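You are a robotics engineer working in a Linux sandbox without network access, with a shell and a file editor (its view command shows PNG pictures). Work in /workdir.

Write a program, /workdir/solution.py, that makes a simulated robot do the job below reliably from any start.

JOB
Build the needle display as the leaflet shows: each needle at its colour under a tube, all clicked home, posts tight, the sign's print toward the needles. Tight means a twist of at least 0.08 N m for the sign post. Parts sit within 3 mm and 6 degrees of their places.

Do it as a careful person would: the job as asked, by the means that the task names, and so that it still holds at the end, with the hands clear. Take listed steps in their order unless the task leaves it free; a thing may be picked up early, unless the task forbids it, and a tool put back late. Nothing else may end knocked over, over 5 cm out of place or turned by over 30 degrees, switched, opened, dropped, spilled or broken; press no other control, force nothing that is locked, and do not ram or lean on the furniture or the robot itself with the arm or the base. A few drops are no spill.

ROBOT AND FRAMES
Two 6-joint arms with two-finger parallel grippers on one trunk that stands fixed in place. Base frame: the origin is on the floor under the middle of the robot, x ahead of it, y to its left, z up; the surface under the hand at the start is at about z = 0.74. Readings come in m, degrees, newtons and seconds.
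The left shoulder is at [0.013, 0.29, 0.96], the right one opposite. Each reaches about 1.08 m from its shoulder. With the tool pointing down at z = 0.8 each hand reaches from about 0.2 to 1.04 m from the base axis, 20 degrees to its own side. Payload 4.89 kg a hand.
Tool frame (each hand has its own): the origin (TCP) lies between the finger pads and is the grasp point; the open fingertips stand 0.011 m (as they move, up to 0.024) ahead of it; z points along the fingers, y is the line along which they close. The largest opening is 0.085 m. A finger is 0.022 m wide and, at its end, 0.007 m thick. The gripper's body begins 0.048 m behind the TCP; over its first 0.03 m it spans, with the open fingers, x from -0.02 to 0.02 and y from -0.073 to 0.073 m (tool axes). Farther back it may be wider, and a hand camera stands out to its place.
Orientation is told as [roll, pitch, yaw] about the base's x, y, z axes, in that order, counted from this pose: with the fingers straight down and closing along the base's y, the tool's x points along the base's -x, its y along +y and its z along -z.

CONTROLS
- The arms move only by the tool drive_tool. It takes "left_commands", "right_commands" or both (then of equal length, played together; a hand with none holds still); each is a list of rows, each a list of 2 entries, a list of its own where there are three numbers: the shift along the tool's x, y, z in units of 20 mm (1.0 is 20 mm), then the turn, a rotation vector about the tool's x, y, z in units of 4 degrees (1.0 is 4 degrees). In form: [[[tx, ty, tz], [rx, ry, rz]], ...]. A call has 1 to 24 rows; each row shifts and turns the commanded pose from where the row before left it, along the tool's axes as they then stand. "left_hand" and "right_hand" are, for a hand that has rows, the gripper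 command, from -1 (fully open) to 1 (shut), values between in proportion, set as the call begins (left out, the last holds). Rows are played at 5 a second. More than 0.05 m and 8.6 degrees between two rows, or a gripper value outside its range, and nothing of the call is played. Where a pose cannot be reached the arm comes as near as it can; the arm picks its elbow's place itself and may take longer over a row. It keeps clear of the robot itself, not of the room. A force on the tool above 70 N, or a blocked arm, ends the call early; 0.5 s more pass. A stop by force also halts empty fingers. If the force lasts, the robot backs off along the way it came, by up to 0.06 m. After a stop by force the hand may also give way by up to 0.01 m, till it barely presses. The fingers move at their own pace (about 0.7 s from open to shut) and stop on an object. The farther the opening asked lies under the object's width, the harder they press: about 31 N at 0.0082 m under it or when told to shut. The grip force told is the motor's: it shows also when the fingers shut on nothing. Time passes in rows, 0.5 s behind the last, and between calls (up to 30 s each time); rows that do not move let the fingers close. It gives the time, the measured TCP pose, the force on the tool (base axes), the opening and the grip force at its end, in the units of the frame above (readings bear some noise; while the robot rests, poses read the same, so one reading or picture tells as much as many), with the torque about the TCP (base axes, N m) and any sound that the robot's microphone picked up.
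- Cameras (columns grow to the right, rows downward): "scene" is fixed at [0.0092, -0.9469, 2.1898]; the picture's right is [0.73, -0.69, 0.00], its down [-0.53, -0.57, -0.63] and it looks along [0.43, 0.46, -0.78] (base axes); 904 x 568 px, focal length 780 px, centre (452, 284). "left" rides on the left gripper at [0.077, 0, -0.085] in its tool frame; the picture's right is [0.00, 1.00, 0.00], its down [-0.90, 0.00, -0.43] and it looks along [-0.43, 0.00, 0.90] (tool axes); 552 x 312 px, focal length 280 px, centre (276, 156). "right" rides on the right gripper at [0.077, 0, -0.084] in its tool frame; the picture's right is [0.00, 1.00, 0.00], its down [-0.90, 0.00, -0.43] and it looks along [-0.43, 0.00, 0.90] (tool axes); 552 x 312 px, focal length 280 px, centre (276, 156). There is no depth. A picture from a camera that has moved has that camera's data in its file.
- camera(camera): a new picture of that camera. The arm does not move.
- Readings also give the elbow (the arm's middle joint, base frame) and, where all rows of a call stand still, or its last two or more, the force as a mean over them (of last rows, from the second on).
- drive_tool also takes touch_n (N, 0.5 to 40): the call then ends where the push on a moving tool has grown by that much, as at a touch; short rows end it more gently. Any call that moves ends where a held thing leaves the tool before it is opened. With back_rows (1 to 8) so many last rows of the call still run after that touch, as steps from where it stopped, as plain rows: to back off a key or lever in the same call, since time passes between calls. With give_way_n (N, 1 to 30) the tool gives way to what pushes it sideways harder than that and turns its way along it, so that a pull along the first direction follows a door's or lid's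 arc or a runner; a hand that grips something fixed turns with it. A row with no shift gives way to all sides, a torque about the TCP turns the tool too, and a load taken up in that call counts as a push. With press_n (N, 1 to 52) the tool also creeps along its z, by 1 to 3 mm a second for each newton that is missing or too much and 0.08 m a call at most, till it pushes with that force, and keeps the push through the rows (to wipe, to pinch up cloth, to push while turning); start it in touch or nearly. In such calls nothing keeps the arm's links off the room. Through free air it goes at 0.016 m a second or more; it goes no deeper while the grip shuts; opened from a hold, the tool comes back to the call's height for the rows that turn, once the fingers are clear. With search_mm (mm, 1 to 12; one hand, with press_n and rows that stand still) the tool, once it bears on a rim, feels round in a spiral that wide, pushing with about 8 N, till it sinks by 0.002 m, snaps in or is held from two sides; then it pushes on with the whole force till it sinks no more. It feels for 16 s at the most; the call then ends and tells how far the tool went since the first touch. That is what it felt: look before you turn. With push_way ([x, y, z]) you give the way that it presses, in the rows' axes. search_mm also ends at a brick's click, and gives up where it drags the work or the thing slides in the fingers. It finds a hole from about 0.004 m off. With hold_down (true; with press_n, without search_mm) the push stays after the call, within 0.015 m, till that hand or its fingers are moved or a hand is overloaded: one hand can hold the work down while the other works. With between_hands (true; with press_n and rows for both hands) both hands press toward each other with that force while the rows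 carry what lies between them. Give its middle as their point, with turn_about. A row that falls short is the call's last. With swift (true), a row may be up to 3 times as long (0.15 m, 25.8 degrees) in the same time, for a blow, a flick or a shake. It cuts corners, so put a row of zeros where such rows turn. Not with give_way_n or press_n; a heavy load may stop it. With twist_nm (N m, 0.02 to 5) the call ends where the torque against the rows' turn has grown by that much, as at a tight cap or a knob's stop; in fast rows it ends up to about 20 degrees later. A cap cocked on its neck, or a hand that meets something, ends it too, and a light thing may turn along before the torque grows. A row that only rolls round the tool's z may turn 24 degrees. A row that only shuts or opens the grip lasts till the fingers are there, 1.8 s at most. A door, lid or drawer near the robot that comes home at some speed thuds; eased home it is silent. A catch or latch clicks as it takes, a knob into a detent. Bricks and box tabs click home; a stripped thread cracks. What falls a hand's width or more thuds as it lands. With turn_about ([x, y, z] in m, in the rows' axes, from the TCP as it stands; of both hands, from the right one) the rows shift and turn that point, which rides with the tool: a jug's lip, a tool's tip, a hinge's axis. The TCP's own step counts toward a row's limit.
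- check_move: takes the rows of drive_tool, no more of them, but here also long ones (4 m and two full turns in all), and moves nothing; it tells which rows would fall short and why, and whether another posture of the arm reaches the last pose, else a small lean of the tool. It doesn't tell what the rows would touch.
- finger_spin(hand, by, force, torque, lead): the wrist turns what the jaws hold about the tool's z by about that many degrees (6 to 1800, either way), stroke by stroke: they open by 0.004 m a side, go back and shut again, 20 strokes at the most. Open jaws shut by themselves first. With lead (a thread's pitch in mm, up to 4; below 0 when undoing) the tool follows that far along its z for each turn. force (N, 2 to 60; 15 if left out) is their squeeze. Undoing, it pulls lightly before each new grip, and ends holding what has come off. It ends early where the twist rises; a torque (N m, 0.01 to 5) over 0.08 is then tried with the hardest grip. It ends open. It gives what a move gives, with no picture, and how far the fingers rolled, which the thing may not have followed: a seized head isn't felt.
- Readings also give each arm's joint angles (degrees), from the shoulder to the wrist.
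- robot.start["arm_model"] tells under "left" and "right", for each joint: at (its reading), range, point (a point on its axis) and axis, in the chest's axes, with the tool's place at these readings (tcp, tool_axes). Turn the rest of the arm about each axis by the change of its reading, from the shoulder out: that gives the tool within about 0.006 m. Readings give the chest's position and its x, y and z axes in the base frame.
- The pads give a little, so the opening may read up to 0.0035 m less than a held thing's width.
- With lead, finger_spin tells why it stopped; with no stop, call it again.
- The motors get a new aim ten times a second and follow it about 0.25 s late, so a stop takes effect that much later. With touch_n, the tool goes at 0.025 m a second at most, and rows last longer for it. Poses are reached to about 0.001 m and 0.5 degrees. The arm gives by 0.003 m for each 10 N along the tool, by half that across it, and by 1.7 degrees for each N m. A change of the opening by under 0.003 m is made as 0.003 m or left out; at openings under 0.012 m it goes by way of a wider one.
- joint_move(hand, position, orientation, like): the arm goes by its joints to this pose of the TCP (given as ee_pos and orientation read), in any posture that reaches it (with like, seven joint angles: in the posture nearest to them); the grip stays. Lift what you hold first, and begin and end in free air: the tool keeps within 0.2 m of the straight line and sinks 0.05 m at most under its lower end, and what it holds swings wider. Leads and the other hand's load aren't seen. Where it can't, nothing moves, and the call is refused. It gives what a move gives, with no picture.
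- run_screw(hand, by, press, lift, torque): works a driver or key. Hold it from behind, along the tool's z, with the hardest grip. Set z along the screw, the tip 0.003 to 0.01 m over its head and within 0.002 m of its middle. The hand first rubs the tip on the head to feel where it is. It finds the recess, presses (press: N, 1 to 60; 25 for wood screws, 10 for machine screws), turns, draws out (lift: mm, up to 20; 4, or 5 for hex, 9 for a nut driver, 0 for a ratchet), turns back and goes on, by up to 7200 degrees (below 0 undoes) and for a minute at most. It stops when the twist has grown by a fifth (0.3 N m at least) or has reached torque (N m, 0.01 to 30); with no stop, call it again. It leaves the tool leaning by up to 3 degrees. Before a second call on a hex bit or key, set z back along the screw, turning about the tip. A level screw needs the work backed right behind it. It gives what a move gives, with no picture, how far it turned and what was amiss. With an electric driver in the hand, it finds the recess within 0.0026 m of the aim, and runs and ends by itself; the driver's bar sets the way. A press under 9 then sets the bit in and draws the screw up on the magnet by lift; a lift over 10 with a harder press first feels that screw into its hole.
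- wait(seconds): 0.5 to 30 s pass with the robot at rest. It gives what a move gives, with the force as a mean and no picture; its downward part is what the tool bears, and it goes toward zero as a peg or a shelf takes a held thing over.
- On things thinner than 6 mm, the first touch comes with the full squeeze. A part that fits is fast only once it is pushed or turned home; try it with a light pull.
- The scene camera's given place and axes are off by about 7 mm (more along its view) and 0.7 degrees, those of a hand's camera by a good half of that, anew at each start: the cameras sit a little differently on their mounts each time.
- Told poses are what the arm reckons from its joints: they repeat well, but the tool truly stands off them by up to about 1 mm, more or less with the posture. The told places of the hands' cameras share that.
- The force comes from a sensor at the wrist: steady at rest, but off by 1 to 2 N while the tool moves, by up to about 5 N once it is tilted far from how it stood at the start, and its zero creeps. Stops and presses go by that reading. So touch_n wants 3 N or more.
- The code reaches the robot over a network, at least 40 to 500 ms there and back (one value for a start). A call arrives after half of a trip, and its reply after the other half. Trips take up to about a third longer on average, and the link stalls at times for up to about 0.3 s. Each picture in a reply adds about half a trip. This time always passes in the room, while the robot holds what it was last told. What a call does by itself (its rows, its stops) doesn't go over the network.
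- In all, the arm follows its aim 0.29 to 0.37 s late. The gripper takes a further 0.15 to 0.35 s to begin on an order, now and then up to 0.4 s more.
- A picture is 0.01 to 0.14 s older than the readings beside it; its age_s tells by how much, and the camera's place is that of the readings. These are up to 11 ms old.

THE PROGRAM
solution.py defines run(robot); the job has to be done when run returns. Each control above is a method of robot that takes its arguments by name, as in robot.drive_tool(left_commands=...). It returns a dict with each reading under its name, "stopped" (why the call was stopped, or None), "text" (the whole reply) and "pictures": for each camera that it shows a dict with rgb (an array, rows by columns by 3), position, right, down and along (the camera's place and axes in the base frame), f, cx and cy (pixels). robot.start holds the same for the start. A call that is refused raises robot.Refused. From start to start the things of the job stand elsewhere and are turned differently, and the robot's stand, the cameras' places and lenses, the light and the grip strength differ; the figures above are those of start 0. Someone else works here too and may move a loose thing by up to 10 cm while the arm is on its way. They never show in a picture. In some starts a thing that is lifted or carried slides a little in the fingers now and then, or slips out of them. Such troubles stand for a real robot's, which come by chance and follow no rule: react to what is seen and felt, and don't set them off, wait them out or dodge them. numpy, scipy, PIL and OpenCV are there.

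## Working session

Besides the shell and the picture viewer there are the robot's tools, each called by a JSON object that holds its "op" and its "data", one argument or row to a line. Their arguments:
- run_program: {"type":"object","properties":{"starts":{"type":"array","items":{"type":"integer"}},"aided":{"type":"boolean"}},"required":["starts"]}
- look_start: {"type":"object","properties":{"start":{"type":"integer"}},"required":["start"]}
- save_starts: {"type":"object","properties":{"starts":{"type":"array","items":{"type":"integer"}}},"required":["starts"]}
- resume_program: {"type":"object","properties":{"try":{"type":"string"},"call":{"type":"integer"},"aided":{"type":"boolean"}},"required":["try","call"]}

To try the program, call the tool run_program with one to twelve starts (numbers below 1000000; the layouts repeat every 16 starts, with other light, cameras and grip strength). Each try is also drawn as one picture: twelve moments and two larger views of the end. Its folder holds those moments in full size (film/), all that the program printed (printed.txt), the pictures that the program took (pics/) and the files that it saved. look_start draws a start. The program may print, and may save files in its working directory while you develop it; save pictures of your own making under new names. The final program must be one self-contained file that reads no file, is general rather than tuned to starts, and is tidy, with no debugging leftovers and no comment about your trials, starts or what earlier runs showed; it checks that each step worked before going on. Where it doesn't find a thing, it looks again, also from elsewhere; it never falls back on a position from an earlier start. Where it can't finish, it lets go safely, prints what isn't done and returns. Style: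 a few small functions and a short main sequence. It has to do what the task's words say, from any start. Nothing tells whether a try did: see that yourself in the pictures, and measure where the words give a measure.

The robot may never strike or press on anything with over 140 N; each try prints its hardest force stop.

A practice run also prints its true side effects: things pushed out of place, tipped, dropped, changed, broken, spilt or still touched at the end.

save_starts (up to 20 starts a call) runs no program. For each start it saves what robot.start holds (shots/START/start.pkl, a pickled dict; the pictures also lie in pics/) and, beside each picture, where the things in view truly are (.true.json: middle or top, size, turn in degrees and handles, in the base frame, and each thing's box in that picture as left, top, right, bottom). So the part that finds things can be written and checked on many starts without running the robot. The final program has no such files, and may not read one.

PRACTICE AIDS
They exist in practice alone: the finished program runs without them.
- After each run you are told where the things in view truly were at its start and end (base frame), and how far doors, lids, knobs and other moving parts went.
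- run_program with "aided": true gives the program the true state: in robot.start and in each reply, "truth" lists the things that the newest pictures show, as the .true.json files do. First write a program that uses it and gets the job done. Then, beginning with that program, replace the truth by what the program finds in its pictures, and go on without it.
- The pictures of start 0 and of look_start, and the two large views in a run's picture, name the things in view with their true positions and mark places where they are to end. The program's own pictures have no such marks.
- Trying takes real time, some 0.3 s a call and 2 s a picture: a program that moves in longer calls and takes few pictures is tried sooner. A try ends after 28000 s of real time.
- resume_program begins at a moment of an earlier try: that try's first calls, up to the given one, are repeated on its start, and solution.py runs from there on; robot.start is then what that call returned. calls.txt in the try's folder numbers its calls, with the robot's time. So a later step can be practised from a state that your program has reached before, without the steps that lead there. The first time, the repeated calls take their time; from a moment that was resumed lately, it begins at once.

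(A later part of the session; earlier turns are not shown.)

{"op": "run_program", "data": {
  "starts": [0,1,2,3,4,5,6,7],
  "aided": true
}}

```text
start 0: the program ran to its end; ended at 89 s after 46 calls; force stops 0; side effects: none; picture: runs/010_start0/film.png
truly, at the start (base frame, m): header sign middle [0.705, -0.053, 0.757], turned -76.0 degrees; white sample needle middle [0.84, 0.243, 0.779], turned -83.0 degrees; pink sample needle middle [0.787, 0.214, 0.779], turned -83.0 degrees; yellow sample needle middle [0.845, 0.198, 0.779], turned -83.0 degrees; green sample needle middle [0.776, 0.304, 0.779], turned -83.0 degrees; blue sample needle middle [0.792, 0.17, 0.779], turned -83.0 degrees; purple sample needle middle [0.781, 0.259, 0.779], turned -83.0 degrees; orange sample needle middle [0.835, 0.288, 0.779], turned -83.0 degrees; cover tube middle [0.677, -0.341, 0.752], turned -166.0 degrees; cover tube middle [0.634, -0.391, 0.752], turned -15.0 degrees; cover tube middle [0.689, -0.477, 0.752], turned 179.0 degrees; cover tube middle [0.663, -0.512, 0.752], turned 179.0 degrees; cover tube middle [0.782, -0.288, 0.752], turned 46.0 degrees; cover tube middle [0.799, -0.387, 0.764], turned 99.0 degrees; cover tube middle [0.796, -0.495, 0.764], turned -120.0 degrees; sign post middle [0.954, -0.354, 0.805], turned -69.0 degrees
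truly, at the end (base frame, m): header sign middle [0.705, -0.053, 0.757], turned -76.0 degrees; white sample needle middle [0.84, 0.243, 0.779], turned -83.0 degrees; pink sample needle middle [0.787, 0.214, 0.779], turned -83.0 degrees; yellow sample needle middle [0.845, 0.198, 0.779], turned -83.0 degrees; green sample needle middle [0.776, 0.304, 0.779], turned -83.0 degrees; blue sample needle middle [0.792, 0.17, 0.779], turned -83.0 degrees; purple sample needle middle [0.781, 0.259, 0.779], turned -83.0 degrees; orange sample needle middle [0.835, 0.288, 0.779], turned -83.0 degrees; cover tube middle [0.677, -0.341, 0.752], turned -166.0 degrees; cover tube middle [0.634, -0.391, 0.752], turned -15.0 degrees; cover tube middle [0.689, -0.477, 0.752], turned 179.0 degrees; cover tube middle [0.663, -0.512, 0.752], turned 179.0 degrees; cover tube middle [0.782, -0.288, 0.752], turned 46.0 degrees; cover tube middle [0.799, -0.387, 0.764], turned 99.0 degrees; cover tube middle [0.796, -0.495, 0.764], turned -120.0 degrees; sign post middle [0.954, -0.354, 0.805], turned -69.0 degrees
left [ 0.00512  0.00208  0.00716 -0.00411  0.00899 -0.0128 ] [ 0.81345 -0.10103  0.76469] 0.3434689861477428 4 0.09052055933112216
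right [-0.00088 -0.00075  0.00117 -0.00357  0.00533 -0.00904] [ 0.81245 -0.09881  0.76481] 0.0885545587159436 4 0.0774423878909206

start 1: the program ran to its end; ended at 75 s after 46 calls; force stops 0; side effects: none; picture: runs/010_start1/film.png
truly, at the start (base frame, m): header sign middle [0.62, -0.054, 0.757], turned 92.0 degrees; white sample needle middle [0.903, 0.409, 0.779], turned -92.0 degrees; pink sample needle middle [0.846, 0.389, 0.779], turned -92.0 degrees; yellow sample needle middle [0.902, 0.364, 0.779], turned -92.0 degrees; green sample needle middle [0.85, 0.479, 0.779], turned -92.0 degrees; blue sample needle middle [0.845, 0.344, 0.779], turned -92.0 degrees; purple sample needle middle [0.848, 0.434, 0.779], turned -92.0 degrees; orange sample needle middle [0.905, 0.454, 0.779], turned -92.0 degrees; cover tube middle [0.695, -0.157, 0.764], turned -112.0 degrees; cover tube middle [0.702, -0.222, 0.789], turned -80.0 degrees; cover tube middle [0.748, -0.322, 0.764], turned 170.0 degrees; cover tube middle [0.754, -0.429, 0.752], turned 158.0 degrees; cover tube middle [0.799, -0.167, 0.759], turned 128.0 degrees; cover tube middle [0.816, -0.218, 0.759], turned 143.0 degrees; cover tube middle [0.793, -0.305, 0.764], turned 164.0 degrees; sign post middle [0.864, -0.171, 0.805], turned -80.0 degrees
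truly, at the end (base frame, m): header sign middle [0.62, -0.054, 0.757], turned 92.0 degrees; white sample needle middle [0.903, 0.409, 0.779], turned -92.0 degrees; pink sample needle middle [0.846, 0.389, 0.779], turned -92.0 degrees; yellow sample needle middle [0.902, 0.364, 0.779], turned -92.0 degrees; green sample needle middle [0.85, 0.479, 0.779], turned -92.0 degrees; blue sample needle middle [0.845, 0.344, 0.779], turned -92.0 degrees; purple sample needle middle [0.848, 0.434, 0.779], turned -92.0 degrees; orange sample needle middle [0.905, 0.454, 0.779], turned -92.0 degrees; cover tube middle [0.695, -0.157, 0.764], turned -112.0 degrees; cover tube middle [0.702, -0.222, 0.789], turned -80.0 degrees; cover tube middle [0.748, -0.322, 0.764], turned 170.0 degrees; cover tube middle [0.754, -0.429, 0.752], turned 158.0 degrees; cover tube middle [0.799, -0.167, 0.759], turned 128.0 degrees; cover tube middle [0.816, -0.218, 0.759], turned 143.0 degrees; cover tube middle [0.793, -0.305, 0.764], turned 164.0 degrees; sign post middle [0.864, -0.171, 0.805], turned -80.0 degrees
left [-0.00449  0.0014   0.00292 -0.00106  0.00979  0.00915] [0.8123  0.04894 0.76517] -0.28999656431043574 4 0.09512554764481197
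right [ 0.0017  -0.00135 -0.00259 -0.00132  0.0055  -0.00278] [0.81196 0.04969 0.7652 ] -0.039001902583654394 4 0.055624383411843614

start 2: the program ran to its end; ended at 87 s after 46 calls; force stops 0; side effects: none; picture: runs/010_start2/film.png
truly, at the start (base frame, m): header sign middle [0.708, 0.022, 0.757], turned -78.0 degrees; white sample needle middle [0.903, 0.401, 0.779], turned -70.0 degrees; pink sample needle middle [0.859, 0.36, 0.779], turned -70.0 degrees; yellow sample needle middle [0.919, 0.358, 0.779], turned -70.0 degrees; green sample needle middle [0.827, 0.445, 0.779], turned -70.0 degrees; blue sample needle middle [0.874, 0.318, 0.779], turned -70.0 degrees; purple sample needle middle [0.843, 0.402, 0.779], turned -70.0 degrees; orange sample needle middle [0.888, 0.443, 0.779], turned -70.0 degrees; cover tube middle [0.724, -0.164, 0.752], turned 103.0 degrees; cover tube middle [0.721, -0.2, 0.752], turned -61.0 degrees; cover tube middle [0.782, -0.288, 0.789], turned -90.0 degrees; cover tube middle [0.708, -0.319, 0.752], turned -34.0 degrees; cover tube middle [0.836, -0.16, 0.762], turned -14.0 degrees; cover tube middle [0.904, -0.242, 0.761], turned 158.0 degrees; cover tube middle [0.887, -0.289, 0.752], turned 0.0 degrees; sign post middle [0.95, -0.22, 0.805], turned -90.0 degrees
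truly, at the end (base frame, m): header sign middle [0.708, 0.022, 0.757], turned -78.0 degrees; white sample needle middle [0.903, 0.401, 0.779], turned -70.0 degrees; pink sample needle middle [0.859, 0.36, 0.779], turned -70.0 degrees; yellow sample needle middle [0.919, 0.358, 0.779], turned -70.0 degrees; blue sample needle middle [0.874, 0.318, 0.779], turned -70.0 degrees; cover tube middle [0.724, -0.164, 0.752], turned 103.0 degrees; cover tube middle [0.721, -0.2, 0.752], turned -61.0 degrees; cover tube middle [0.782, -0.288, 0.789], turned -90.0 degrees; cover tube middle [0.708, -0.319, 0.752], turned -34.0 degrees; cover tube middle [0.836, -0.16, 0.762], turned -14.0 degrees; cover tube middle [0.904, -0.242, 0.761], turned 158.0 degrees; cover tube middle [0.887, -0.289, 0.752], turned 0.0 degrees; sign post middle [0.95, -0.22, 0.805], turned -90.0 degrees; sign post middle [0.95, -0.28, 0.805], turned -90.0 degrees; post board middle [0.95, -0.25, 0.747], turned -90.0 degrees; tube board middle [0.81, -0.265, 0.749], turned -90.0 degrees
left [-0.00012  0.00197  0.00082  0.00862 -0.00465  0.00398] [0.86378 0.0498  0.76411] -0.13802385396807013 4 0.13672723742648638
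right [ 0.00551 -0.00015 -0.01423 -0.00378  0.00216 -0.00554] [0.86264 0.05105 0.7658 ] -0.08584310229117421 4 0.07589941714818313

start 3: the program ran to its end; ended at 78 s after 46 calls; force stops 0; side effects: none; picture: runs/010_start3/film.png
truly, at the start (base frame, m): header sign middle [0.707, -0.057, 0.757], turned -110.0 degrees; white sample needle middle [0.86, 0.27, 0.779], turned -89.0 degrees; pink sample needle middle [0.805, 0.247, 0.779], turned -89.0 degrees; yellow sample needle middle [0.861, 0.225, 0.779], turned -89.0 degrees; green sample needle middle [0.803, 0.337, 0.779], turned -89.0 degrees; blue sample needle middle [0.806, 0.202, 0.779], turned -89.0 degrees; purple sample needle middle [0.804, 0.292, 0.779], turned -89.0 degrees; orange sample needle middle [0.859, 0.315, 0.779], turned -89.0 degrees; cover tube middle [0.63, -0.262, 0.752], turned 112.0 degrees; cover tube middle [0.643, -0.327, 0.752], turned 147.0 degrees; cover tube middle [0.658, -0.391, 0.761], turned 109.0 degrees; cover tube middle [0.717, -0.545, 0.752], turned -136.0 degrees; cover tube middle [0.733, -0.33, 0.764], turned -18.0 degrees; cover tube middle [0.829, -0.406, 0.752], turned 137.0 degrees; cover tube middle [0.763, -0.479, 0.752], turned -86.0 degrees; sign post middle [1.041, -0.214, 0.805], turned -107.0 degrees
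truly, at the end (base frame, m): header sign middle [0.707, -0.057, 0.757], turned -110.0 degrees; white sample needle middle [0.86, 0.27, 0.779], turned -89.0 degrees; pink sample needle middle [0.805, 0.247, 0.779], turned -89.0 degrees; yellow sample needle middle [0.861, 0.225, 0.779], turned -89.0 degrees; green sample needle middle [0.803, 0.337, 0.779], turned -89.0 degrees; blue sample needle middle [0.806, 0.202, 0.779], turned -89.0 degrees; purple sample needle middle [0.804, 0.292, 0.779], turned -89.0 degrees; orange sample needle middle [0.859, 0.315, 0.779], turned -89.0 degrees; cover tube middle [0.63, -0.262, 0.752], turned 112.0 degrees; cover tube middle [0.643, -0.327, 0.752], turned 147.0 degrees; cover tube middle [0.658, -0.391, 0.761], turned 109.0 degrees; cover tube middle [0.717, -0.545, 0.752], turned -136.0 degrees; cover tube middle [0.733, -0.33, 0.764], turned -18.0 degrees; cover tube middle [0.829, -0.406, 0.752], turned 137.0 degrees; cover tube middle [0.763, -0.479, 0.752], turned -86.0 degrees; sign post middle [1.041, -0.214, 0.805], turned -107.0 degrees
left [ 0.00118  0.00141 -0.00583 -0.00522  0.00741 -0.00907] [ 0.81462 -0.04936  0.76447] 0.28410230567106776 4 0.07250967887485774
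right [ 0.00177  0.0012  -0.00306 -0.00864  0.00849 -0.00683] [ 0.81234 -0.04892  0.76522] 0.20270843880331035 4 0.07637027875776943

start 4: the program ran to its end; ended at 83 s after 46 calls; force stops 0; side effects: none; picture: runs/010_start4/film.png
truly, at the start (base frame, m): header sign middle [0.67, -0.058, 0.757], turned -103.0 degrees; white sample needle middle [0.807, 0.288, 0.779], turned -55.0 degrees; pink sample needle middle [0.774, 0.238, 0.779], turned -55.0 degrees; yellow sample needle middle [0.833, 0.251, 0.779], turned -55.0 degrees; green sample needle middle [0.723, 0.312, 0.779], turned -55.0 degrees; blue sample needle middle [0.8, 0.201, 0.779], turned -55.0 degrees; purple sample needle middle [0.748, 0.275, 0.779], turned -55.0 degrees; orange sample needle middle [0.782, 0.325, 0.779], turned -55.0 degrees; cover tube middle [0.779, -0.283, 0.752], turned 112.0 degrees; cover tube middle [0.757, -0.385, 0.764], turned -18.0 degrees; cover tube middle [0.726, -0.432, 0.789], turned -96.0 degrees; cover tube middle [0.7, -0.523, 0.752], turned -33.0 degrees; cover tube middle [0.833, -0.346, 0.752], turned 3.0 degrees; cover tube middle [0.828, -0.442, 0.752], turned -16.0 degrees; cover tube middle [0.871, -0.425, 0.752], turned 25.0 degrees; sign post middle [0.924, -0.282, 0.805], turned -73.0 degrees
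truly, at the end (base frame, m): header sign middle [0.67, -0.058, 0.757], turned -103.0 degrees; white sample needle middle [0.807, 0.288, 0.779], turned -55.0 degrees; pink sample needle middle [0.774, 0.238, 0.779], turned -55.0 degrees; yellow sample needle middle [0.833, 0.251, 0.779], turned -55.0 degrees; green sample needle middle [0.723, 0.312, 0.779], turned -55.0 degrees; blue sample needle middle [0.8, 0.201, 0.779], turned -55.0 degrees; purple sample needle middle [0.748, 0.275, 0.779], turned -55.0 degrees; orange sample needle middle [0.782, 0.325, 0.779], turned -55.0 degrees; cover tube middle [0.779, -0.283, 0.752], turned 112.0 degrees; cover tube middle [0.757, -0.385, 0.764], turned -18.0 degrees; cover tube middle [0.726, -0.432, 0.789], turned -96.0 degrees; cover tube middle [0.7, -0.523, 0.752], turned -33.0 degrees; cover tube middle [0.833, -0.346, 0.752], turned 3.0 degrees; cover tube middle [0.828, -0.442, 0.752], turned -16.0 degrees; cover tube middle [0.871, -0.425, 0.752], turned 25.0 degrees; sign post middle [0.924, -0.282, 0.805], turned -73.0 degrees
left [ 0.00394 -0.00132  0.00088 -0.00386 -0.00681 -0.00299] [ 0.81275 -0.04895  0.76494] -0.30605924520834266 4 0.1237787089077108
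right [-0.00371  0.00059  0.00157  0.01048  0.0077   0.0243 ] [ 0.81196 -0.04937  0.76393] -1.2367679675511092 4 22.571522129855538

start 5: the program ran to its end; ended at 78 s after 46 calls; force stops 0; side effects: none; picture: runs/010_start5/film.png
truly, at the start (base frame, m): header sign middle [0.668, 0.134, 0.757], turned -75.0 degrees; white sample needle middle [0.898, 0.334, 0.779], turned -61.0 degrees; pink sample needle middle [0.86, 0.287, 0.779], turned -61.0 degrees; yellow sample needle middle [0.92, 0.295, 0.779], turned -61.0 degrees; green sample needle middle [0.817, 0.366, 0.779], turned -61.0 degrees; blue sample needle middle [0.882, 0.248, 0.779], turned -61.0 degrees; purple sample needle middle [0.838, 0.327, 0.779], turned -61.0 degrees; orange sample needle middle [0.876, 0.373, 0.779], turned -61.0 degrees; cover tube middle [0.744, -0.202, 0.752], turned 75.0 degrees; cover tube middle [0.64, -0.269, 0.752], turned -1.0 degrees; cover tube middle [0.655, -0.325, 0.752], turned 106.0 degrees; cover tube middle [0.654, -0.383, 0.752], turned -163.0 degrees; cover tube middle [0.755, -0.163, 0.752], turned 49.0 degrees; cover tube middle [0.818, -0.342, 0.789], turned -99.0 degrees; cover tube middle [0.79, -0.387, 0.764], turned -27.0 degrees; sign post middle [0.915, -0.307, 0.805], turned -102.0 degrees
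truly, at the end (base frame, m): header sign middle [0.668, 0.134, 0.757], turned -75.0 degrees; white sample needle middle [0.898, 0.334, 0.779], turned -61.0 degrees; pink sample needle middle [0.86, 0.287, 0.779], turned -61.0 degrees; yellow sample needle middle [0.92, 0.295, 0.779], turned -61.0 degrees; blue sample needle middle [0.882, 0.248, 0.779], turned -61.0 degrees; purple sample needle middle [0.838, 0.327, 0.779], turned -61.0 degrees; orange sample needle middle [0.876, 0.373, 0.779], turned -61.0 degrees; cover tube middle [0.744, -0.202, 0.752], turned 75.0 degrees; cover tube middle [0.64, -0.269, 0.752], turned -1.0 degrees; cover tube middle [0.655, -0.325, 0.752], turned 106.0 degrees; cover tube middle [0.654, -0.383, 0.752], turned -163.0 degrees; cover tube middle [0.755, -0.163, 0.752], turned 49.0 degrees; cover tube middle [0.818, -0.342, 0.789], turned -99.0 degrees; cover tube middle [0.79, -0.387, 0.764], turned -27.0 degrees; sign post middle [0.915, -0.307, 0.805], turned -102.0 degrees; sign post middle [0.903, -0.366, 0.805], turned -102.0 degrees
left [-0.002    0.00429  0.00136  0.00423 -0.00361  0.00391] [ 8.1307e-01 -1.7000e-04  7.6484e-01] 0.06697860396580327 4 0.07048940352252327
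right [-0.00329  0.00042  0.00023 -0.01155  0.00298 -0.00179] [8.1222e-01 3.9000e-04 7.6479e-01] -0.09815441456056034 4 0.06493304183456036

start 6: the program ran to its end; ended at 79 s after 46 calls; force stops 0; side effects: none; picture: runs/010_start6/film.png
truly, at the start (base frame, m): header sign middle [0.669, 0.02, 0.757], turned 90.0 degrees; white sample needle middle [0.836, 0.267, 0.779], turned -104.0 degrees; pink sample needle middle [0.776, 0.259, 0.779], turned -104.0 degrees; yellow sample needle middle [0.825, 0.224, 0.779], turned -104.0 degrees; green sample needle middle [0.798, 0.347, 0.779], turned -104.0 degrees; blue sample needle middle [0.765, 0.216, 0.779], turned -104.0 degrees; purple sample needle middle [0.787, 0.303, 0.779], turned -104.0 degrees; orange sample needle middle [0.847, 0.311, 0.779], turned -104.0 degrees; cover tube middle [0.792, -0.27, 0.752], turned -135.0 degrees; cover tube middle [0.694, -0.363, 0.752], turned -169.0 degrees; cover tube middle [0.666, -0.421, 0.752], turned 144.0 degrees; cover tube middle [0.745, -0.536, 0.752], turned -126.0 degrees; cover tube middle [0.881, -0.354, 0.752], turned 170.0 degrees; cover tube middle [0.81, -0.401, 0.789], turned -95.0 degrees; cover tube middle [0.857, -0.472, 0.752], turned -19.0 degrees; sign post middle [0.931, -0.296, 0.805], turned -94.0 degrees
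truly, at the end (base frame, m): header sign middle [0.669, 0.02, 0.757], turned 90.0 degrees; white sample needle middle [0.836, 0.267, 0.779], turned -104.0 degrees; pink sample needle middle [0.776, 0.259, 0.779], turned -104.0 degrees; yellow sample needle middle [0.825, 0.224, 0.779], turned -104.0 degrees; green sample needle middle [0.798, 0.347, 0.779], turned -104.0 degrees; blue sample needle middle [0.765, 0.216, 0.779], turned -104.0 degrees; purple sample needle middle [0.787, 0.303, 0.779], turned -104.0 degrees; orange sample needle middle [0.847, 0.311, 0.779], turned -104.0 degrees; cover tube middle [0.792, -0.27, 0.752], turned -135.0 degrees; cover tube middle [0.694, -0.363, 0.752], turned -169.0 degrees; cover tube middle [0.666, -0.421, 0.752], turned 144.0 degrees; cover tube middle [0.745, -0.536, 0.752], turned -126.0 degrees; cover tube middle [0.881, -0.354, 0.752], turned 170.0 degrees; cover tube middle [0.81, -0.401, 0.789], turned -95.0 degrees; cover tube middle [0.857, -0.472, 0.752], turned -19.0 degrees; sign post middle [0.931, -0.296, 0.805], turned -94.0 degrees
left [ 0.00019  0.00178 -0.00185 -0.00584 -0.00037 -0.00174] [ 0.81413 -0.04981  0.76531] 0.10842462345382113 4 0.08466442575908707
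right [-0.00153 -0.00148  0.00688 -0.00205 -0.00232 -0.00711] [ 0.81266 -0.04925  0.76557] 0.34651750986531893 4 0.07359554839328873

start 7: the program ran to its end; ended at 79 s after 46 calls; force stops 0; side effects: none; picture: runs/010_start7/film.png
truly, at the start (base frame, m): header sign middle [0.664, -0.056, 0.757], turned -99.0 degrees; white sample needle middle [0.893, 0.276, 0.779], turned -102.0 degrees; pink sample needle middle [0.833, 0.265, 0.779], turned -102.0 degrees; yellow sample needle middle [0.884, 0.231, 0.779], turned -102.0 degrees; green sample needle middle [0.851, 0.353, 0.779], turned -102.0 degrees; blue sample needle middle [0.824, 0.221, 0.779], turned -102.0 degrees; purple sample needle middle [0.842, 0.309, 0.779], turned -102.0 degrees; orange sample needle middle [0.902, 0.32, 0.779], turned -102.0 degrees; cover tube middle [0.766, -0.196, 0.752], turned 117.0 degrees; cover tube middle [0.634, -0.32, 0.752], turned 172.0 degrees; cover tube middle [0.664, -0.401, 0.789], turned -118.0 degrees; cover tube middle [0.671, -0.47, 0.764], turned -100.0 degrees; cover tube middle [0.814, -0.329, 0.752], turned 47.0 degrees; cover tube middle [0.724, -0.407, 0.789], turned -118.0 degrees; cover tube middle [0.831, -0.381, 0.752], turned -126.0 degrees; sign post middle [0.872, -0.278, 0.805], turned -73.0 degrees
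truly, at the end (base frame, m): header sign middle [0.664, -0.056, 0.757], turned -99.0 degrees; white sample needle middle [0.893, 0.276, 0.779], turned -102.0 degrees; pink sample needle middle [0.833, 0.265, 0.779], turned -102.0 degrees; yellow sample needle middle [0.884, 0.231, 0.779], turned -102.0 degrees; green sample needle middle [0.851, 0.353, 0.779], turned -102.0 degrees; blue sample needle middle [0.824, 0.221, 0.779], turned -102.0 degrees; purple sample needle middle [0.842, 0.309, 0.779], turned -102.0 degrees; orange sample needle middle [0.902, 0.32, 0.779], turned -102.0 degrees; cover tube middle [0.766, -0.196, 0.752], turned 117.0 degrees; cover tube middle [0.634, -0.32, 0.752], turned 172.0 degrees; cover tube middle [0.664, -0.401, 0.789], turned -118.0 degrees; cover tube middle [0.671, -0.47, 0.764], turned -100.0 degrees; cover tube middle [0.814, -0.329, 0.752], turned 47.0 degrees; cover tube middle [0.724, -0.407, 0.789], turned -118.0 degrees; cover tube middle [0.831, -0.381, 0.752], turned -126.0 degrees; sign post middle [0.872, -0.278, 0.805], turned -73.0 degrees
left [ 0.00125 -0.00114 -0.00324 -0.00149  0.00159 -0.00653] [ 0.81413 -0.05064  0.76547] 0.22880616925429836 4 0.10428114052687226
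right [ 0.00119  0.00136  0.00313  0.00305  0.00258 -0.011  ] [ 0.81264 -0.04899  0.76434] 0.17173527428173888 4 0.07289347178841815
```

```bash
cd /workdir && ls && cat build.sh && cat src/a_core.py src/b_arm.py src/c_view.py
```

```text
body.py
build.sh
exp
geo.py
lib0.py
mont.py
pics
runs
shots
solution.py
src
start0
t1.py
t2.py
t3.py
t4.py
t5.py
view
#!/bin/bash
# usage: ./build.sh [experiment.py]
cd /workdir; cat src/*.py $1 > solution.py; python3 -c "import ast;ast.parse(open('solution.py').read())" && wc -l solution.py
"""Builds the needle display: needles, cover tubes, sign posts and the sign, in the leaflet's order."""
import itertools

import cv2
import numpy as np
from scipy import ndimage
from scipy.optimize import least_squares
from scipy.spatial.transform import Rotation

# Lengths are in metres, angles in degrees, forces in newtons.
TABLE = 0.74
UP = np.array([0.0, 0.0, 1.0])
DOWN = np.diag([-1.0, 1.0, -1.0, 1.0])      # the tool's pose with the fingers straight down


class Trouble(Exception):
    """A step did not work out."""


# ---------------------------------------------------------------- poses

def unit(v):
    return v / np.linalg.norm(v, axis=-1, keepdims=True)


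def shift(*offset):
    pose = np.eye(4)
    pose[:3, 3] = np.ravel(offset)
    return pose


def turn(axes, angles):
    pose = np.eye(4)
    pose[:3, :3] = Rotation.from_euler(axes, angles, degrees=True).as_matrix()
    return pose


def spin(vector):
    pose = np.eye(4)
    pose[:3, :3] = Rotation.from_rotvec(vector).as_matrix()
    return pose


def along(foot, axis):
    """A frame at foot whose z is axis and whose y is level."""
    x, y, z = unit(np.asarray(axis, float))
    return shift(foot) @ turn('yz', [np.degrees(np.arccos(np.clip(z, -1, 1))), np.degrees(np.arctan2(y, x))])


def apply(pose, points):
    return np.asarray(points) @ pose[:3, :3].T + pose[:3, 3]


def inverse(pose):
    return np.linalg.inv(pose)


def apart(a, b):
    """The distance and the angle between two poses."""
    angle = Rotation.from_matrix(a[:3, :3].T @ b[:3, :3]).magnitude()
    return np.linalg.norm(a[:3, 3] - b[:3, 3]), np.degrees(angle)


def line(a, b, step=0.04, step_angle=8.0):
    """Evenly spaced poses from a (left out) to b."""
    distance, angle = apart(a, b)
    count = max(1, int(np.ceil(max(distance / step, angle / step_angle))))
    vector = Rotation.from_matrix(a[:3, :3].T @ b[:3, :3]).as_rotvec()
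    return [shift((b - a)[:3, 3] * t) @ a @ spin(vector * t) for t in np.arange(1, count + 1) / count]


# ---------------------------------------------------------------- the arms

SHOULDER = np.array([0.06, -0.42, 0.96])    # of the right arm; the left arm is its mirror image
UPPER_ARM, FOREARM, SIDE_STEP, WRIST, HAND = 0.425, 0.392, 0.134, 0.1, 0.242
JOINT_LOW = np.array([-100, -60, 16, -55, 22, -170])
JOINT_HIGH = np.array([100, 105, 155, 200, 158, 170])
FULL_OPENING = 0.0852


class Arm:
    """One arm with its gripper and its hand camera."""

    def __init__(self, robot, side):
        self.robot, self.side = robot, side
        self.mirror = np.diag([1.0, 1.0 if side == 'right' else -1.0, 1.0, 1.0])
        self.camera_error = np.zeros(6)
        self.held = None
        self.read(robot.start)

    def read(self, reply):
        self.reply = reply
        self.pose = shift(reply[self.side + '_ee_pos']) @ turn('xyz', reply[self.side + '_orientation']) @ DOWN
        self.opening = reply[self.side + '_finger_gap']
        self.force = np.array(reply[self.side + '_wrist_force'])
        return reply

    def joints(self, pose):
        """The joint angles for a tool pose, elbow up; None where it is out of comfortable reach."""
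        x, _, z, tcp = (self.mirror @ pose)[:3].T
        centre = tcp - HAND * z - SHOULDER
        pan = np.arctan2(centre[1], centre[0]) - np.arcsin(min(1.0, SIDE_STEP / np.hypot(*centre[:2])))
        out, across = np.array([np.cos(pan), np.sin(pan), 0]), np.array([-np.sin(pan), np.cos(pan), 0])
        link = unit(np.cross(z, across))
        radius, height = (centre - WRIST * link) @ out, centre[2] - WRIST * link[2]
        bend = np.arccos(np.clip((radius ** 2 + height ** 2 - UPPER_ARM ** 2 - FOREARM ** 2)
                                 / (2 * UPPER_ARM * FOREARM), -1, 1))
        lift = np.arctan2(radius, height) - np.arctan2(FOREARM * np.sin(bend), UPPER_ARM + FOREARM * np.cos(bend))
        angles = np.degrees([pan, lift, bend, lift + bend + np.arctan2(link[2], link @ out),
                             np.arccos(z @ across), np.arctan2(np.cross(x, link) @ z, -link @ x)])
        return angles if np.all((JOINT_LOW < angles) & (angles < JOINT_HIGH)) else None

    def skeleton(self, angles):
        """The tool pose and the chain of points from the elbow to the wrist for these joint angles."""
        pan, lift, bend, pitch, swing, roll = angles
        frames = [shift(SHOULDER) @ turn('yz', [lift, pan]) @ shift(0, 0, UPPER_ARM)]
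        frames.append(frames[-1] @ turn('y', bend) @ shift(0, 0, FOREARM))
        frames.append(frames[-1] @ turn('y', -pitch) @ shift(0, SIDE_STEP, 0))
        frames.append(frames[-1] @ shift(WRIST, 0, 0))
        tool = frames[-1] @ turn('x', 90 - swing) @ DOWN @ turn('z', roll) @ shift(0, 0, HAND)
        return self.mirror @ tool @ self.mirror, np.array([(self.mirror @ f)[:3, 3] for f in frames])

    def drive(self, poses, opening=None, **options):
        """Plays a path of tool poses; stops at the first call that ends early."""
        steps = [inverse(a) @ b for a, b in zip([self.pose] + poses, poses)]
        rows = [[list(s[:3, 3] / 0.02), list(Rotation.from_matrix(s[:3, :3]).as_rotvec(degrees=True) / 4)]
                for s in steps]
        if opening is not None:
            options[self.side + '_hand'] = float(np.clip(1 - 2 * opening / FULL_OPENING, -1, 1))
        for first in range(0, len(rows), 24):
            reply = self.read(self.robot.drive_tool(**{self.side + '_commands': rows[first:first + 24]}, **options))
            if reply['stopped']:
                break
        return reply

    def move(self, pose, step=0.04, **options):
        return self.drive(line(self.pose, pose, step), **options)

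    def settle(self, pose, within=0.0005):
        """Moves to a pose and corrects what the joints fall short."""
        for _ in range(4):
            self.move(pose, 0.015)
            distance, angle = apart(self.pose, pose)
            if distance < within and angle < 0.4:
                break

    def grip(self, opening):
        return self.drive([self.pose], opening)

    def look(self):
        self.shot = self.robot.camera(camera=self.side)
        return View(self.shot['pictures'][self.side], self)


# ---------------------------------------------------------------- pictures

HUES = {'pink': 335, 'yellow': 50, 'green': 135, 'blue': 213, 'purple': 278, 'orange': 24}


class View:
    """A picture with its camera's geometry, corrected by what the arm has learnt about its camera."""

    def __init__(self, picture, arm):
        self.rgb = picture['rgb'].astype(np.float32)
        self.focal, self.middle = picture['f'], np.array([picture['cx'], picture['cy']])
        self.told = shift(picture['position'])
        self.told[:3, :3] = Rotation.from_matrix(
            np.stack([picture['right'], picture['down'], picture['along']], 1)).as_matrix()
        self.tool, self.opening = arm.pose, arm.opening
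        self.correct(arm.camera_error)

    def correct(self, error):
        self.pose = self.told @ shift(error[:3]) @ spin(error[3:])
        self.eye = self.pose[:3, 3]

    def pixels(self, points):
        local = (np.asarray(points) - self.eye) @ self.pose[:3, :3]
        return local[..., :2] / np.maximum(local[..., 2:], 1e-3) * self.focal + self.middle

    def rays(self, pixels):
        flat = (np.asarray(pixels, float) - self.middle) / self.focal
        return unit(flat @ self.pose[:3, :2].T + self.pose[:3, 2])

    def at_height(self, pixels, z):
        rays = self.rays(pixels)
        return self.eye + rays * (z - self.eye[2]) / np.minimum(rays[..., 2:], -1e-3)

    def sample(self, image, pixels):
        """The image's values between its pixels; nan outside it."""
        return ndimage.map_coordinates(image, [pixels[..., 1], pixels[..., 0]], order=1, cval=np.nan)


def outlines(mask):
    """The outlines of a mask's patches that lie wholly inside the picture."""
    found = cv2.findContours(mask.astype(np.uint8), cv2.RETR_LIST, cv2.CHAIN_APPROX_NONE)[0]
    limit = np.array(mask.shape[::-1]) - 3
    return [c[:, 0] for c in found if len(c) > 12 and c.min() > 1 and np.all(c[:, 0].max(0) < limit)]


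def colour_name(rgb):
    hue, saturation, _ = cv2.cvtColor(np.float32([[rgb]]) / 255, cv2.COLOR_RGB2HSV)[0, 0]
    if saturation < 0.22:
        return 'white'
    return min(HUES, key=lambda name: abs((HUES[name] - hue + 180) % 360 - 180))


# ---------------------------------------------------------------- the base

# The base's frame lies on its top, in the middle of the row of labels; x points to the collars.
COLOURS = ['white', 'pink', 'yellow', 'green', 'blue', 'purple', 'orange']
BASE_HEIGHT = 0.025
LABELS = {colour: np.array([0.0, 0.042 * (3 - i), 0.0]) for i, colour in enumerate(COLOURS)}
LABEL_HALF = np.array([0.017, 0.007])
COLLAR_X, HOLE_X, HOLE_Y = 0.023, 0.0645, 0.158


def label_middle(view, middle, angle, colour):
    """The pixel of a label's middle, from the places of its four edges."""
    axes = turn('z', angle)[:3, :2].T
    channel, steps = view.rgb[..., colour.argmax()], np.linspace(0.003, -0.003, 25)
    for k in (0, 1):
        edges = []
        for sign in (1, -1):
            points = (middle + sign * (LABEL_HALF[k] + steps)[:, None, None] * axes[k]
                      + np.linspace(-0.75, 0.75, 21)[:, None] * LABEL_HALF[1 - k] * axes[1 - k])
            profile = view.sample(channel, view.pixels(points)).mean(1)
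            profile -= (colour.max() + profile[:4].mean()) / 2
            i = np.argmax(profile > 0)
            if i == 0:
                return None
            edges.append(np.interp(0, profile[i - 1:i + 1], steps[i - 1:i + 1]))
        middle = middle + axes[k] * (edges[0] - edges[1]) / 2
    return view.pixels(middle)


def find_labels(view):
    """The pixels of the base's colour labels in a view, by colour."""
    vivid, found = 2 * view.rgb.max(2) - view.rgb.min(2), {}
    for level in (170, 140, 110, 200, 85):
        for outline in outlines(vivid > level):
            flat = np.float32(view.at_height(outline, TABLE + BASE_HEIGHT)[:, :2] * 1000)
            (x, y), (long, short), angle = cv2.minAreaRect(flat)
            if long < short:
                long, short, angle = short, long, angle + 90
            if not (30 < long < 38 and 11 < short < 17 and cv2.contourArea(flat) > 0.78 * long * short):
                continue
            colour = np.median(view.rgb[cv2.fillPoly(np.zeros(vivid.shape, np.uint8), [outline], 1) > 0], 0)
            if found.get(colour_name(colour)) is None:
                middle = np.array([x / 1000, y / 1000, TABLE + BASE_HEIGHT])
                found[colour_name(colour)] = label_middle(view, middle, angle, colour)
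    places = {name: view.at_height(pixel, TABLE + BASE_HEIGHT) for name, pixel in found.items() if pixel is not None}
    return {a: found[a] for a in places if any(
        abs(np.linalg.norm(places[a] - places[b]) / np.linalg.norm(LABELS[a] - LABELS[b]) - 1) < 0.1
        for b in places if b != a)}


def rough_base(view, labels):
    """The base's frame from two or more labels of one view."""
    names = sorted(labels, key=COLOURS.index)
    places = view.at_height([labels[name] for name in names], TABLE + BASE_HEIGHT)
    x, y, _ = places[0] - places[-1]
    heading = turn('z', np.degrees(np.arctan2(-x, y)))
    return shift(np.mean(places - apply(heading, [LABELS[name] for name in names]), 0)) @ heading


def calibrate(views):
    """The camera's mounting error and the base's frame that explain the labels in all views."""
    sightings = [(view, labels) for view, labels in ((v, find_labels(v)) for v in views) if labels]
    rough = rough_base(*max(sightings, key=lambda s: len(s[1])))

    def misfit(x):
        base, errors = rough @ shift(x[6:9]) @ spin(x[9] * UP), [x[:3] / 0.04, x[3:6] / 0.08, x[8:9] / 0.004]
        for view, labels in sightings:
            view.correct(x[:6])
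            errors += [view.pixels(apply(base, LABELS[name])) - pixel for name, pixel in labels.items()]
        return np.concatenate(errors)

    fit = least_squares(misfit, np.zeros(10), x_scale=0.01, loss='soft_l1', f_scale=0.4)
    return fit.x[:6], rough @ shift(fit.x[6:9]) @ spin(fit.x[9] * UP), len(sightings), np.abs(fit.fun).mean()
```

```bash
cd /workdir && cat exp/common.py exp/e5.py && cat mont.py && ls runs/010_start0 && cat shots/0/pics/*scene*.true.json | head -60
```

```text
import pickle
def brief(tag,a,r=None):
    r=r or a.reply
    extra=[l for l in r['text'].split('\n') if not l.startswith(('left','right','chest','t:','stopped'))]
    print(tag,'t',r['t'],np.round(a.pose[:3,3],4),r[a.side+'_orientation'],'F',a.force,'T',r[a.side+'_wrist_torque'],'gap',a.opening,r[a.side+'_grip_force'],'|',(r['stopped'] or '').split(';')[0].replace('stopped in ','').replace('the force on the tool changed by as much as was asked','TOUCH'),extra)
def snap(a,name):
    v=a.look(); v.truth=a.shot.get('truth'); pickle.dump(dict(rgb=v.rgb.astype(np.uint8),pose=v.pose,told=v.told,tool=v.tool,opening=v.opening,f=v.focal,truth=v.truth,side=a.side),open(name+'.pkl','wb')); return v
def truth(a,word):
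    return [t for t in a.shot.get('truth') or [] if word in t['name']]
def tp(a,word):
    for t in truth(a,word): print('   TRUE',t['name'],t['centre'],t['yaw'],t['tilt'])
def jtravel(a,pose,**kw):
    q0,q1=a.joints(a.pose),a.joints(pose)
    assert q1 is not None,'unreachable'
    if q0 is None: return a.move(pose,**kw)
    n=1
    while True:
        P=[a.skeleton(q0+(q1-q0)*t)[0] for t in np.arange(1,n+1)/n]
        if all(d<0.045 and g<8.3 for d,g in (apart(x,y) for x,y in zip([a.pose]+P,P))): break
        n+=1
    return a.drive(P,**kw)
def grasp(h,lean,ahead=0.015): return shift(0,0,h)@turn('y',-lean)@DOWN@shift(0,0,-ahead)
def calib(a):
    s=1 if a.side=='left' else -1
    jtravel(a,shift(0.76,-0.05+0.08*s,0.96)@DOWN); v=a.look(); b=rough_base(v,find_labels(v)); views=[v]
    c=apply(b,[0,0.085*s,0])
    for yaw,lean,h in ((-90,0,0.13),(0,20,0.10),(90,0,0.13)):
        jtravel(a,shift(c+[0,0,h])@turn('z',yaw)@turn('y',-lean)@DOWN@shift(-0.02,0,0)); views.append(a.look())
    a.camera_error,a.base,n,e=calibrate(views)
    print(a.side,np.round(a.camera_error,5),np.round(a.base[:3,3],5),np.degrees(np.arctan2(a.base[1,0],a.base[0,0])),n,e)
def gaze(point,dist,head,lean):
    ray=np.array([-np.sin(np.radians(18)),0,np.cos(np.radians(18))])
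    return shift(point)@turn('z',head)@turn('y',-lean)@DOWN@shift(-np.array([0.077,0,-0.085])-dist*ray)
def run(robot):
    L,R=Arm(robot,'left'),Arm(robot,'right')
    jtravel(R,shift(0.55,-0.55,1.02)@DOWN); calib(L)
    def views(a,tag,specs):
        for k,(x,y,dist,head) in enumerate(specs):
            for lean in (5,15,25,35):
                P=gaze([x,y,0.75],dist,head,lean)
                if a.joints(P) is not None: break
            else: continue
            jtravel(a,P); snap(a,'%s%d'%(tag,k))
    views(L,'n',[(0.80,0.32,0.28,0),(0.80,0.32,0.28,70),(0.80,0.32,0.28,-70),(0.70,0.05,0.30,0),(0.70,0.05,0.30,-150),(0.88,0.05,0.36,0)])
    jtravel(L,shift(0.55,0.55,1.02)@DOWN); calib(R)
    views(R,'t',[(0.70,-0.05,0.30,0),(0.70,-0.25,0.30,0),(0.70,-0.45,0.30,0),(0.78,-0.42,0.30,-70),(0.78,-0.28,0.30,70),(0.90,-0.25,0.33,0),(0.90,-0.42,0.33,0),(0.93,-0.30,0.33,40)])
    pickle.dump(dict(L=(L.camera_error,L.base),R=(R.camera_error,R.base),truth=robot.start['truth']),open('cal.pkl','wb'))
import sys,pickle,cv2,numpy as np
def load(f):
    if f.endswith('.pkl'): return pickle.load(open(f,'rb'))['rgb'][...,::-1].copy()
    return cv2.imread(f)
def mont(out,files,cols=2,scale=1.5):
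    ims=[cv2.resize(load(f),None,fx=scale,fy=scale,interpolation=cv2.INTER_CUBIC) for f in files]
    h=max(i.shape[0] for i in ims); w=max(i.shape[1] for i in ims)
    rows=(len(ims)+cols-1)//cols
    M=np.zeros((rows*h,cols*w,3),np.uint8)
    for k,(i,f) in enumerate(zip(ims,files)):
        cv2.putText(i,f.split('/')[-1][:-4],(4,14),0,0.5,(0,255,255),1)
        M[k//cols*h:k//cols*h+i.shape[0],k%cols*w:k%cols*w+i.shape[1]]=i
    cv2.imwrite(out,M)
if __name__=='__main__':
    mont(sys.argv[1],sys.argv[4:],int(sys.argv[2]),float(sys.argv[3]))
cal.pkl
calls.txt
film
film.png
n0.pkl
n1.pkl
n2.pkl
n3.pkl
n4.pkl
n5.pkl
pics
printed.txt
solution.py
t0.pkl
t1.pkl
t2.pkl
t3.pkl
t4.pkl
t5.pkl
t6.pkl
t7.pkl
{"time_s": 0.0, "things": [{"name": "header sign", "centre": [0.705, -0.053, 0.757], "size": [0.344, 0.02, 0.034], "yaw": -76.0, "tilt": 0, "foot_top_z": [0.74, 0.774], "box": [350, 256, 458, 316]}, {"name": "white sample needle", "centre": [0.84, 0.243, 0.779], "size": [0.013, 0.013, 0.054], "yaw": -83.0, "tilt": 0, "foot_top_z": [0.752, 0.806], "box": [372, 187, 378, 203]}, {"name": "pink sample needle", "centre": [0.787, 0.214, 0.779], "size": [0.013, 0.013, 0.054], "yaw": -83.0, "tilt": 0, "foot_top_z": [0.752, 0.806], "box": [363, 202, 369, 219]}, {"name": "yellow sample needle", "centre": [0.845, 0.198, 0.779], "size": [0.013, 0.013, 0.054], "yaw": -83.0, "tilt": 0, "foot_top_z": [0.752, 0.806], "box": [385, 194, 390, 211]}, {"name": "green sample needle", "centre": [0.776, 0.304, 0.779], "size": [0.013, 0.013, 0.054], "yaw": -83.0, "tilt": 0, "foot_top_z": [0.752, 0.806], "box": [338, 186, 344, 203]}, {"name": "blue sample needle", "centre": [0.792, 0.17, 0.779], "size": [0.013, 0.013, 0.054], "yaw": -83.0, "tilt": 0, "foot_top_z": [0.752, 0.806], "box": [376, 211, 382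, 228]}, {"name": "purple sample needle", "centre": [0.781, 0.259, 0.779], "size": [0.013, 0.013, 0.054], "yaw": -83.0, "tilt": 0, "foot_top_z": [0.752, 0.806], "box": [351, 195, 356, 211]}, {"name": "orange sample needle", "centre": [0.835, 0.288, 0.779], "size": [0.013, 0.013, 0.054], "yaw": -83.0, "tilt": 0, "foot_top_z": [0.752, 0.806], "box": [360, 178, 365, 195]}, {"name": "cover tube", "centre": [0.677, -0.341, 0.752], "size": [0.025, 0.025, 0.075], "yaw": -166.0, "tilt": 90, "foot_top_z": [0.734, 0.77], "box": [472, 365, 508, 391]}, {"name": "cover tube", "centre": [0.634, -0.391, 0.752], "size": [0.025, 0.025, 0.075], "yaw": -15.0, "tilt": 90, "foot_top_z": [0.74, 0.765], "box": [474, 392, 510, 417]}, {"name": "cover tube", "centre": [0.689, -0.477, 0.752], "size": [0.025, 0.025, 0.075], "yaw": 179.0, "tilt": 90, "foot_top_z": [0.737, 0.767], "box": [523, 399, 556, 431]}, {"name": "cover tube", "centre": [0.663, -0.512, 0.752], "size": [0.025, 0.025, 0.075], "yaw": 179.0, "tilt": 90, "foot_top_z": [0.737, 0.767], "box": [527, 417, 560, 450]}, {"name": "cover tube", "centre": [0.782, -0.288, 0.752], "size": [0.025, 0.025, 0.075], "yaw": 46.0, "tilt": 90, "foot_top_z": [0.734, 0.77]}, {"name": "cover tube", "centre": [0.799, -0.387, 0.764], "size": [0.025, 0.025, 0.075], "yaw": 99.0, "tilt": 90, "foot_top_z": [0.752, 0.777], "box": [530, 340, 558, 371]}, {"name": "cover tube", "centre": [0.796, -0.495, 0.764], "size": [0.025, 0.025, 0.075], "yaw": -120.0, "tilt": 91, "foot_top_z": [0.749, 0.78], "box": [562, 379, 600, 396]}, {"name": "sign post", "centre": [0.954, -0.354, 0.805], "size": [0.016, 0.016, 0.12], "yaw": -69.0, "tilt": 0, "foot_top_z": [0.745, 0.865], "box": [576, 280, 588, 313]}]}
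```

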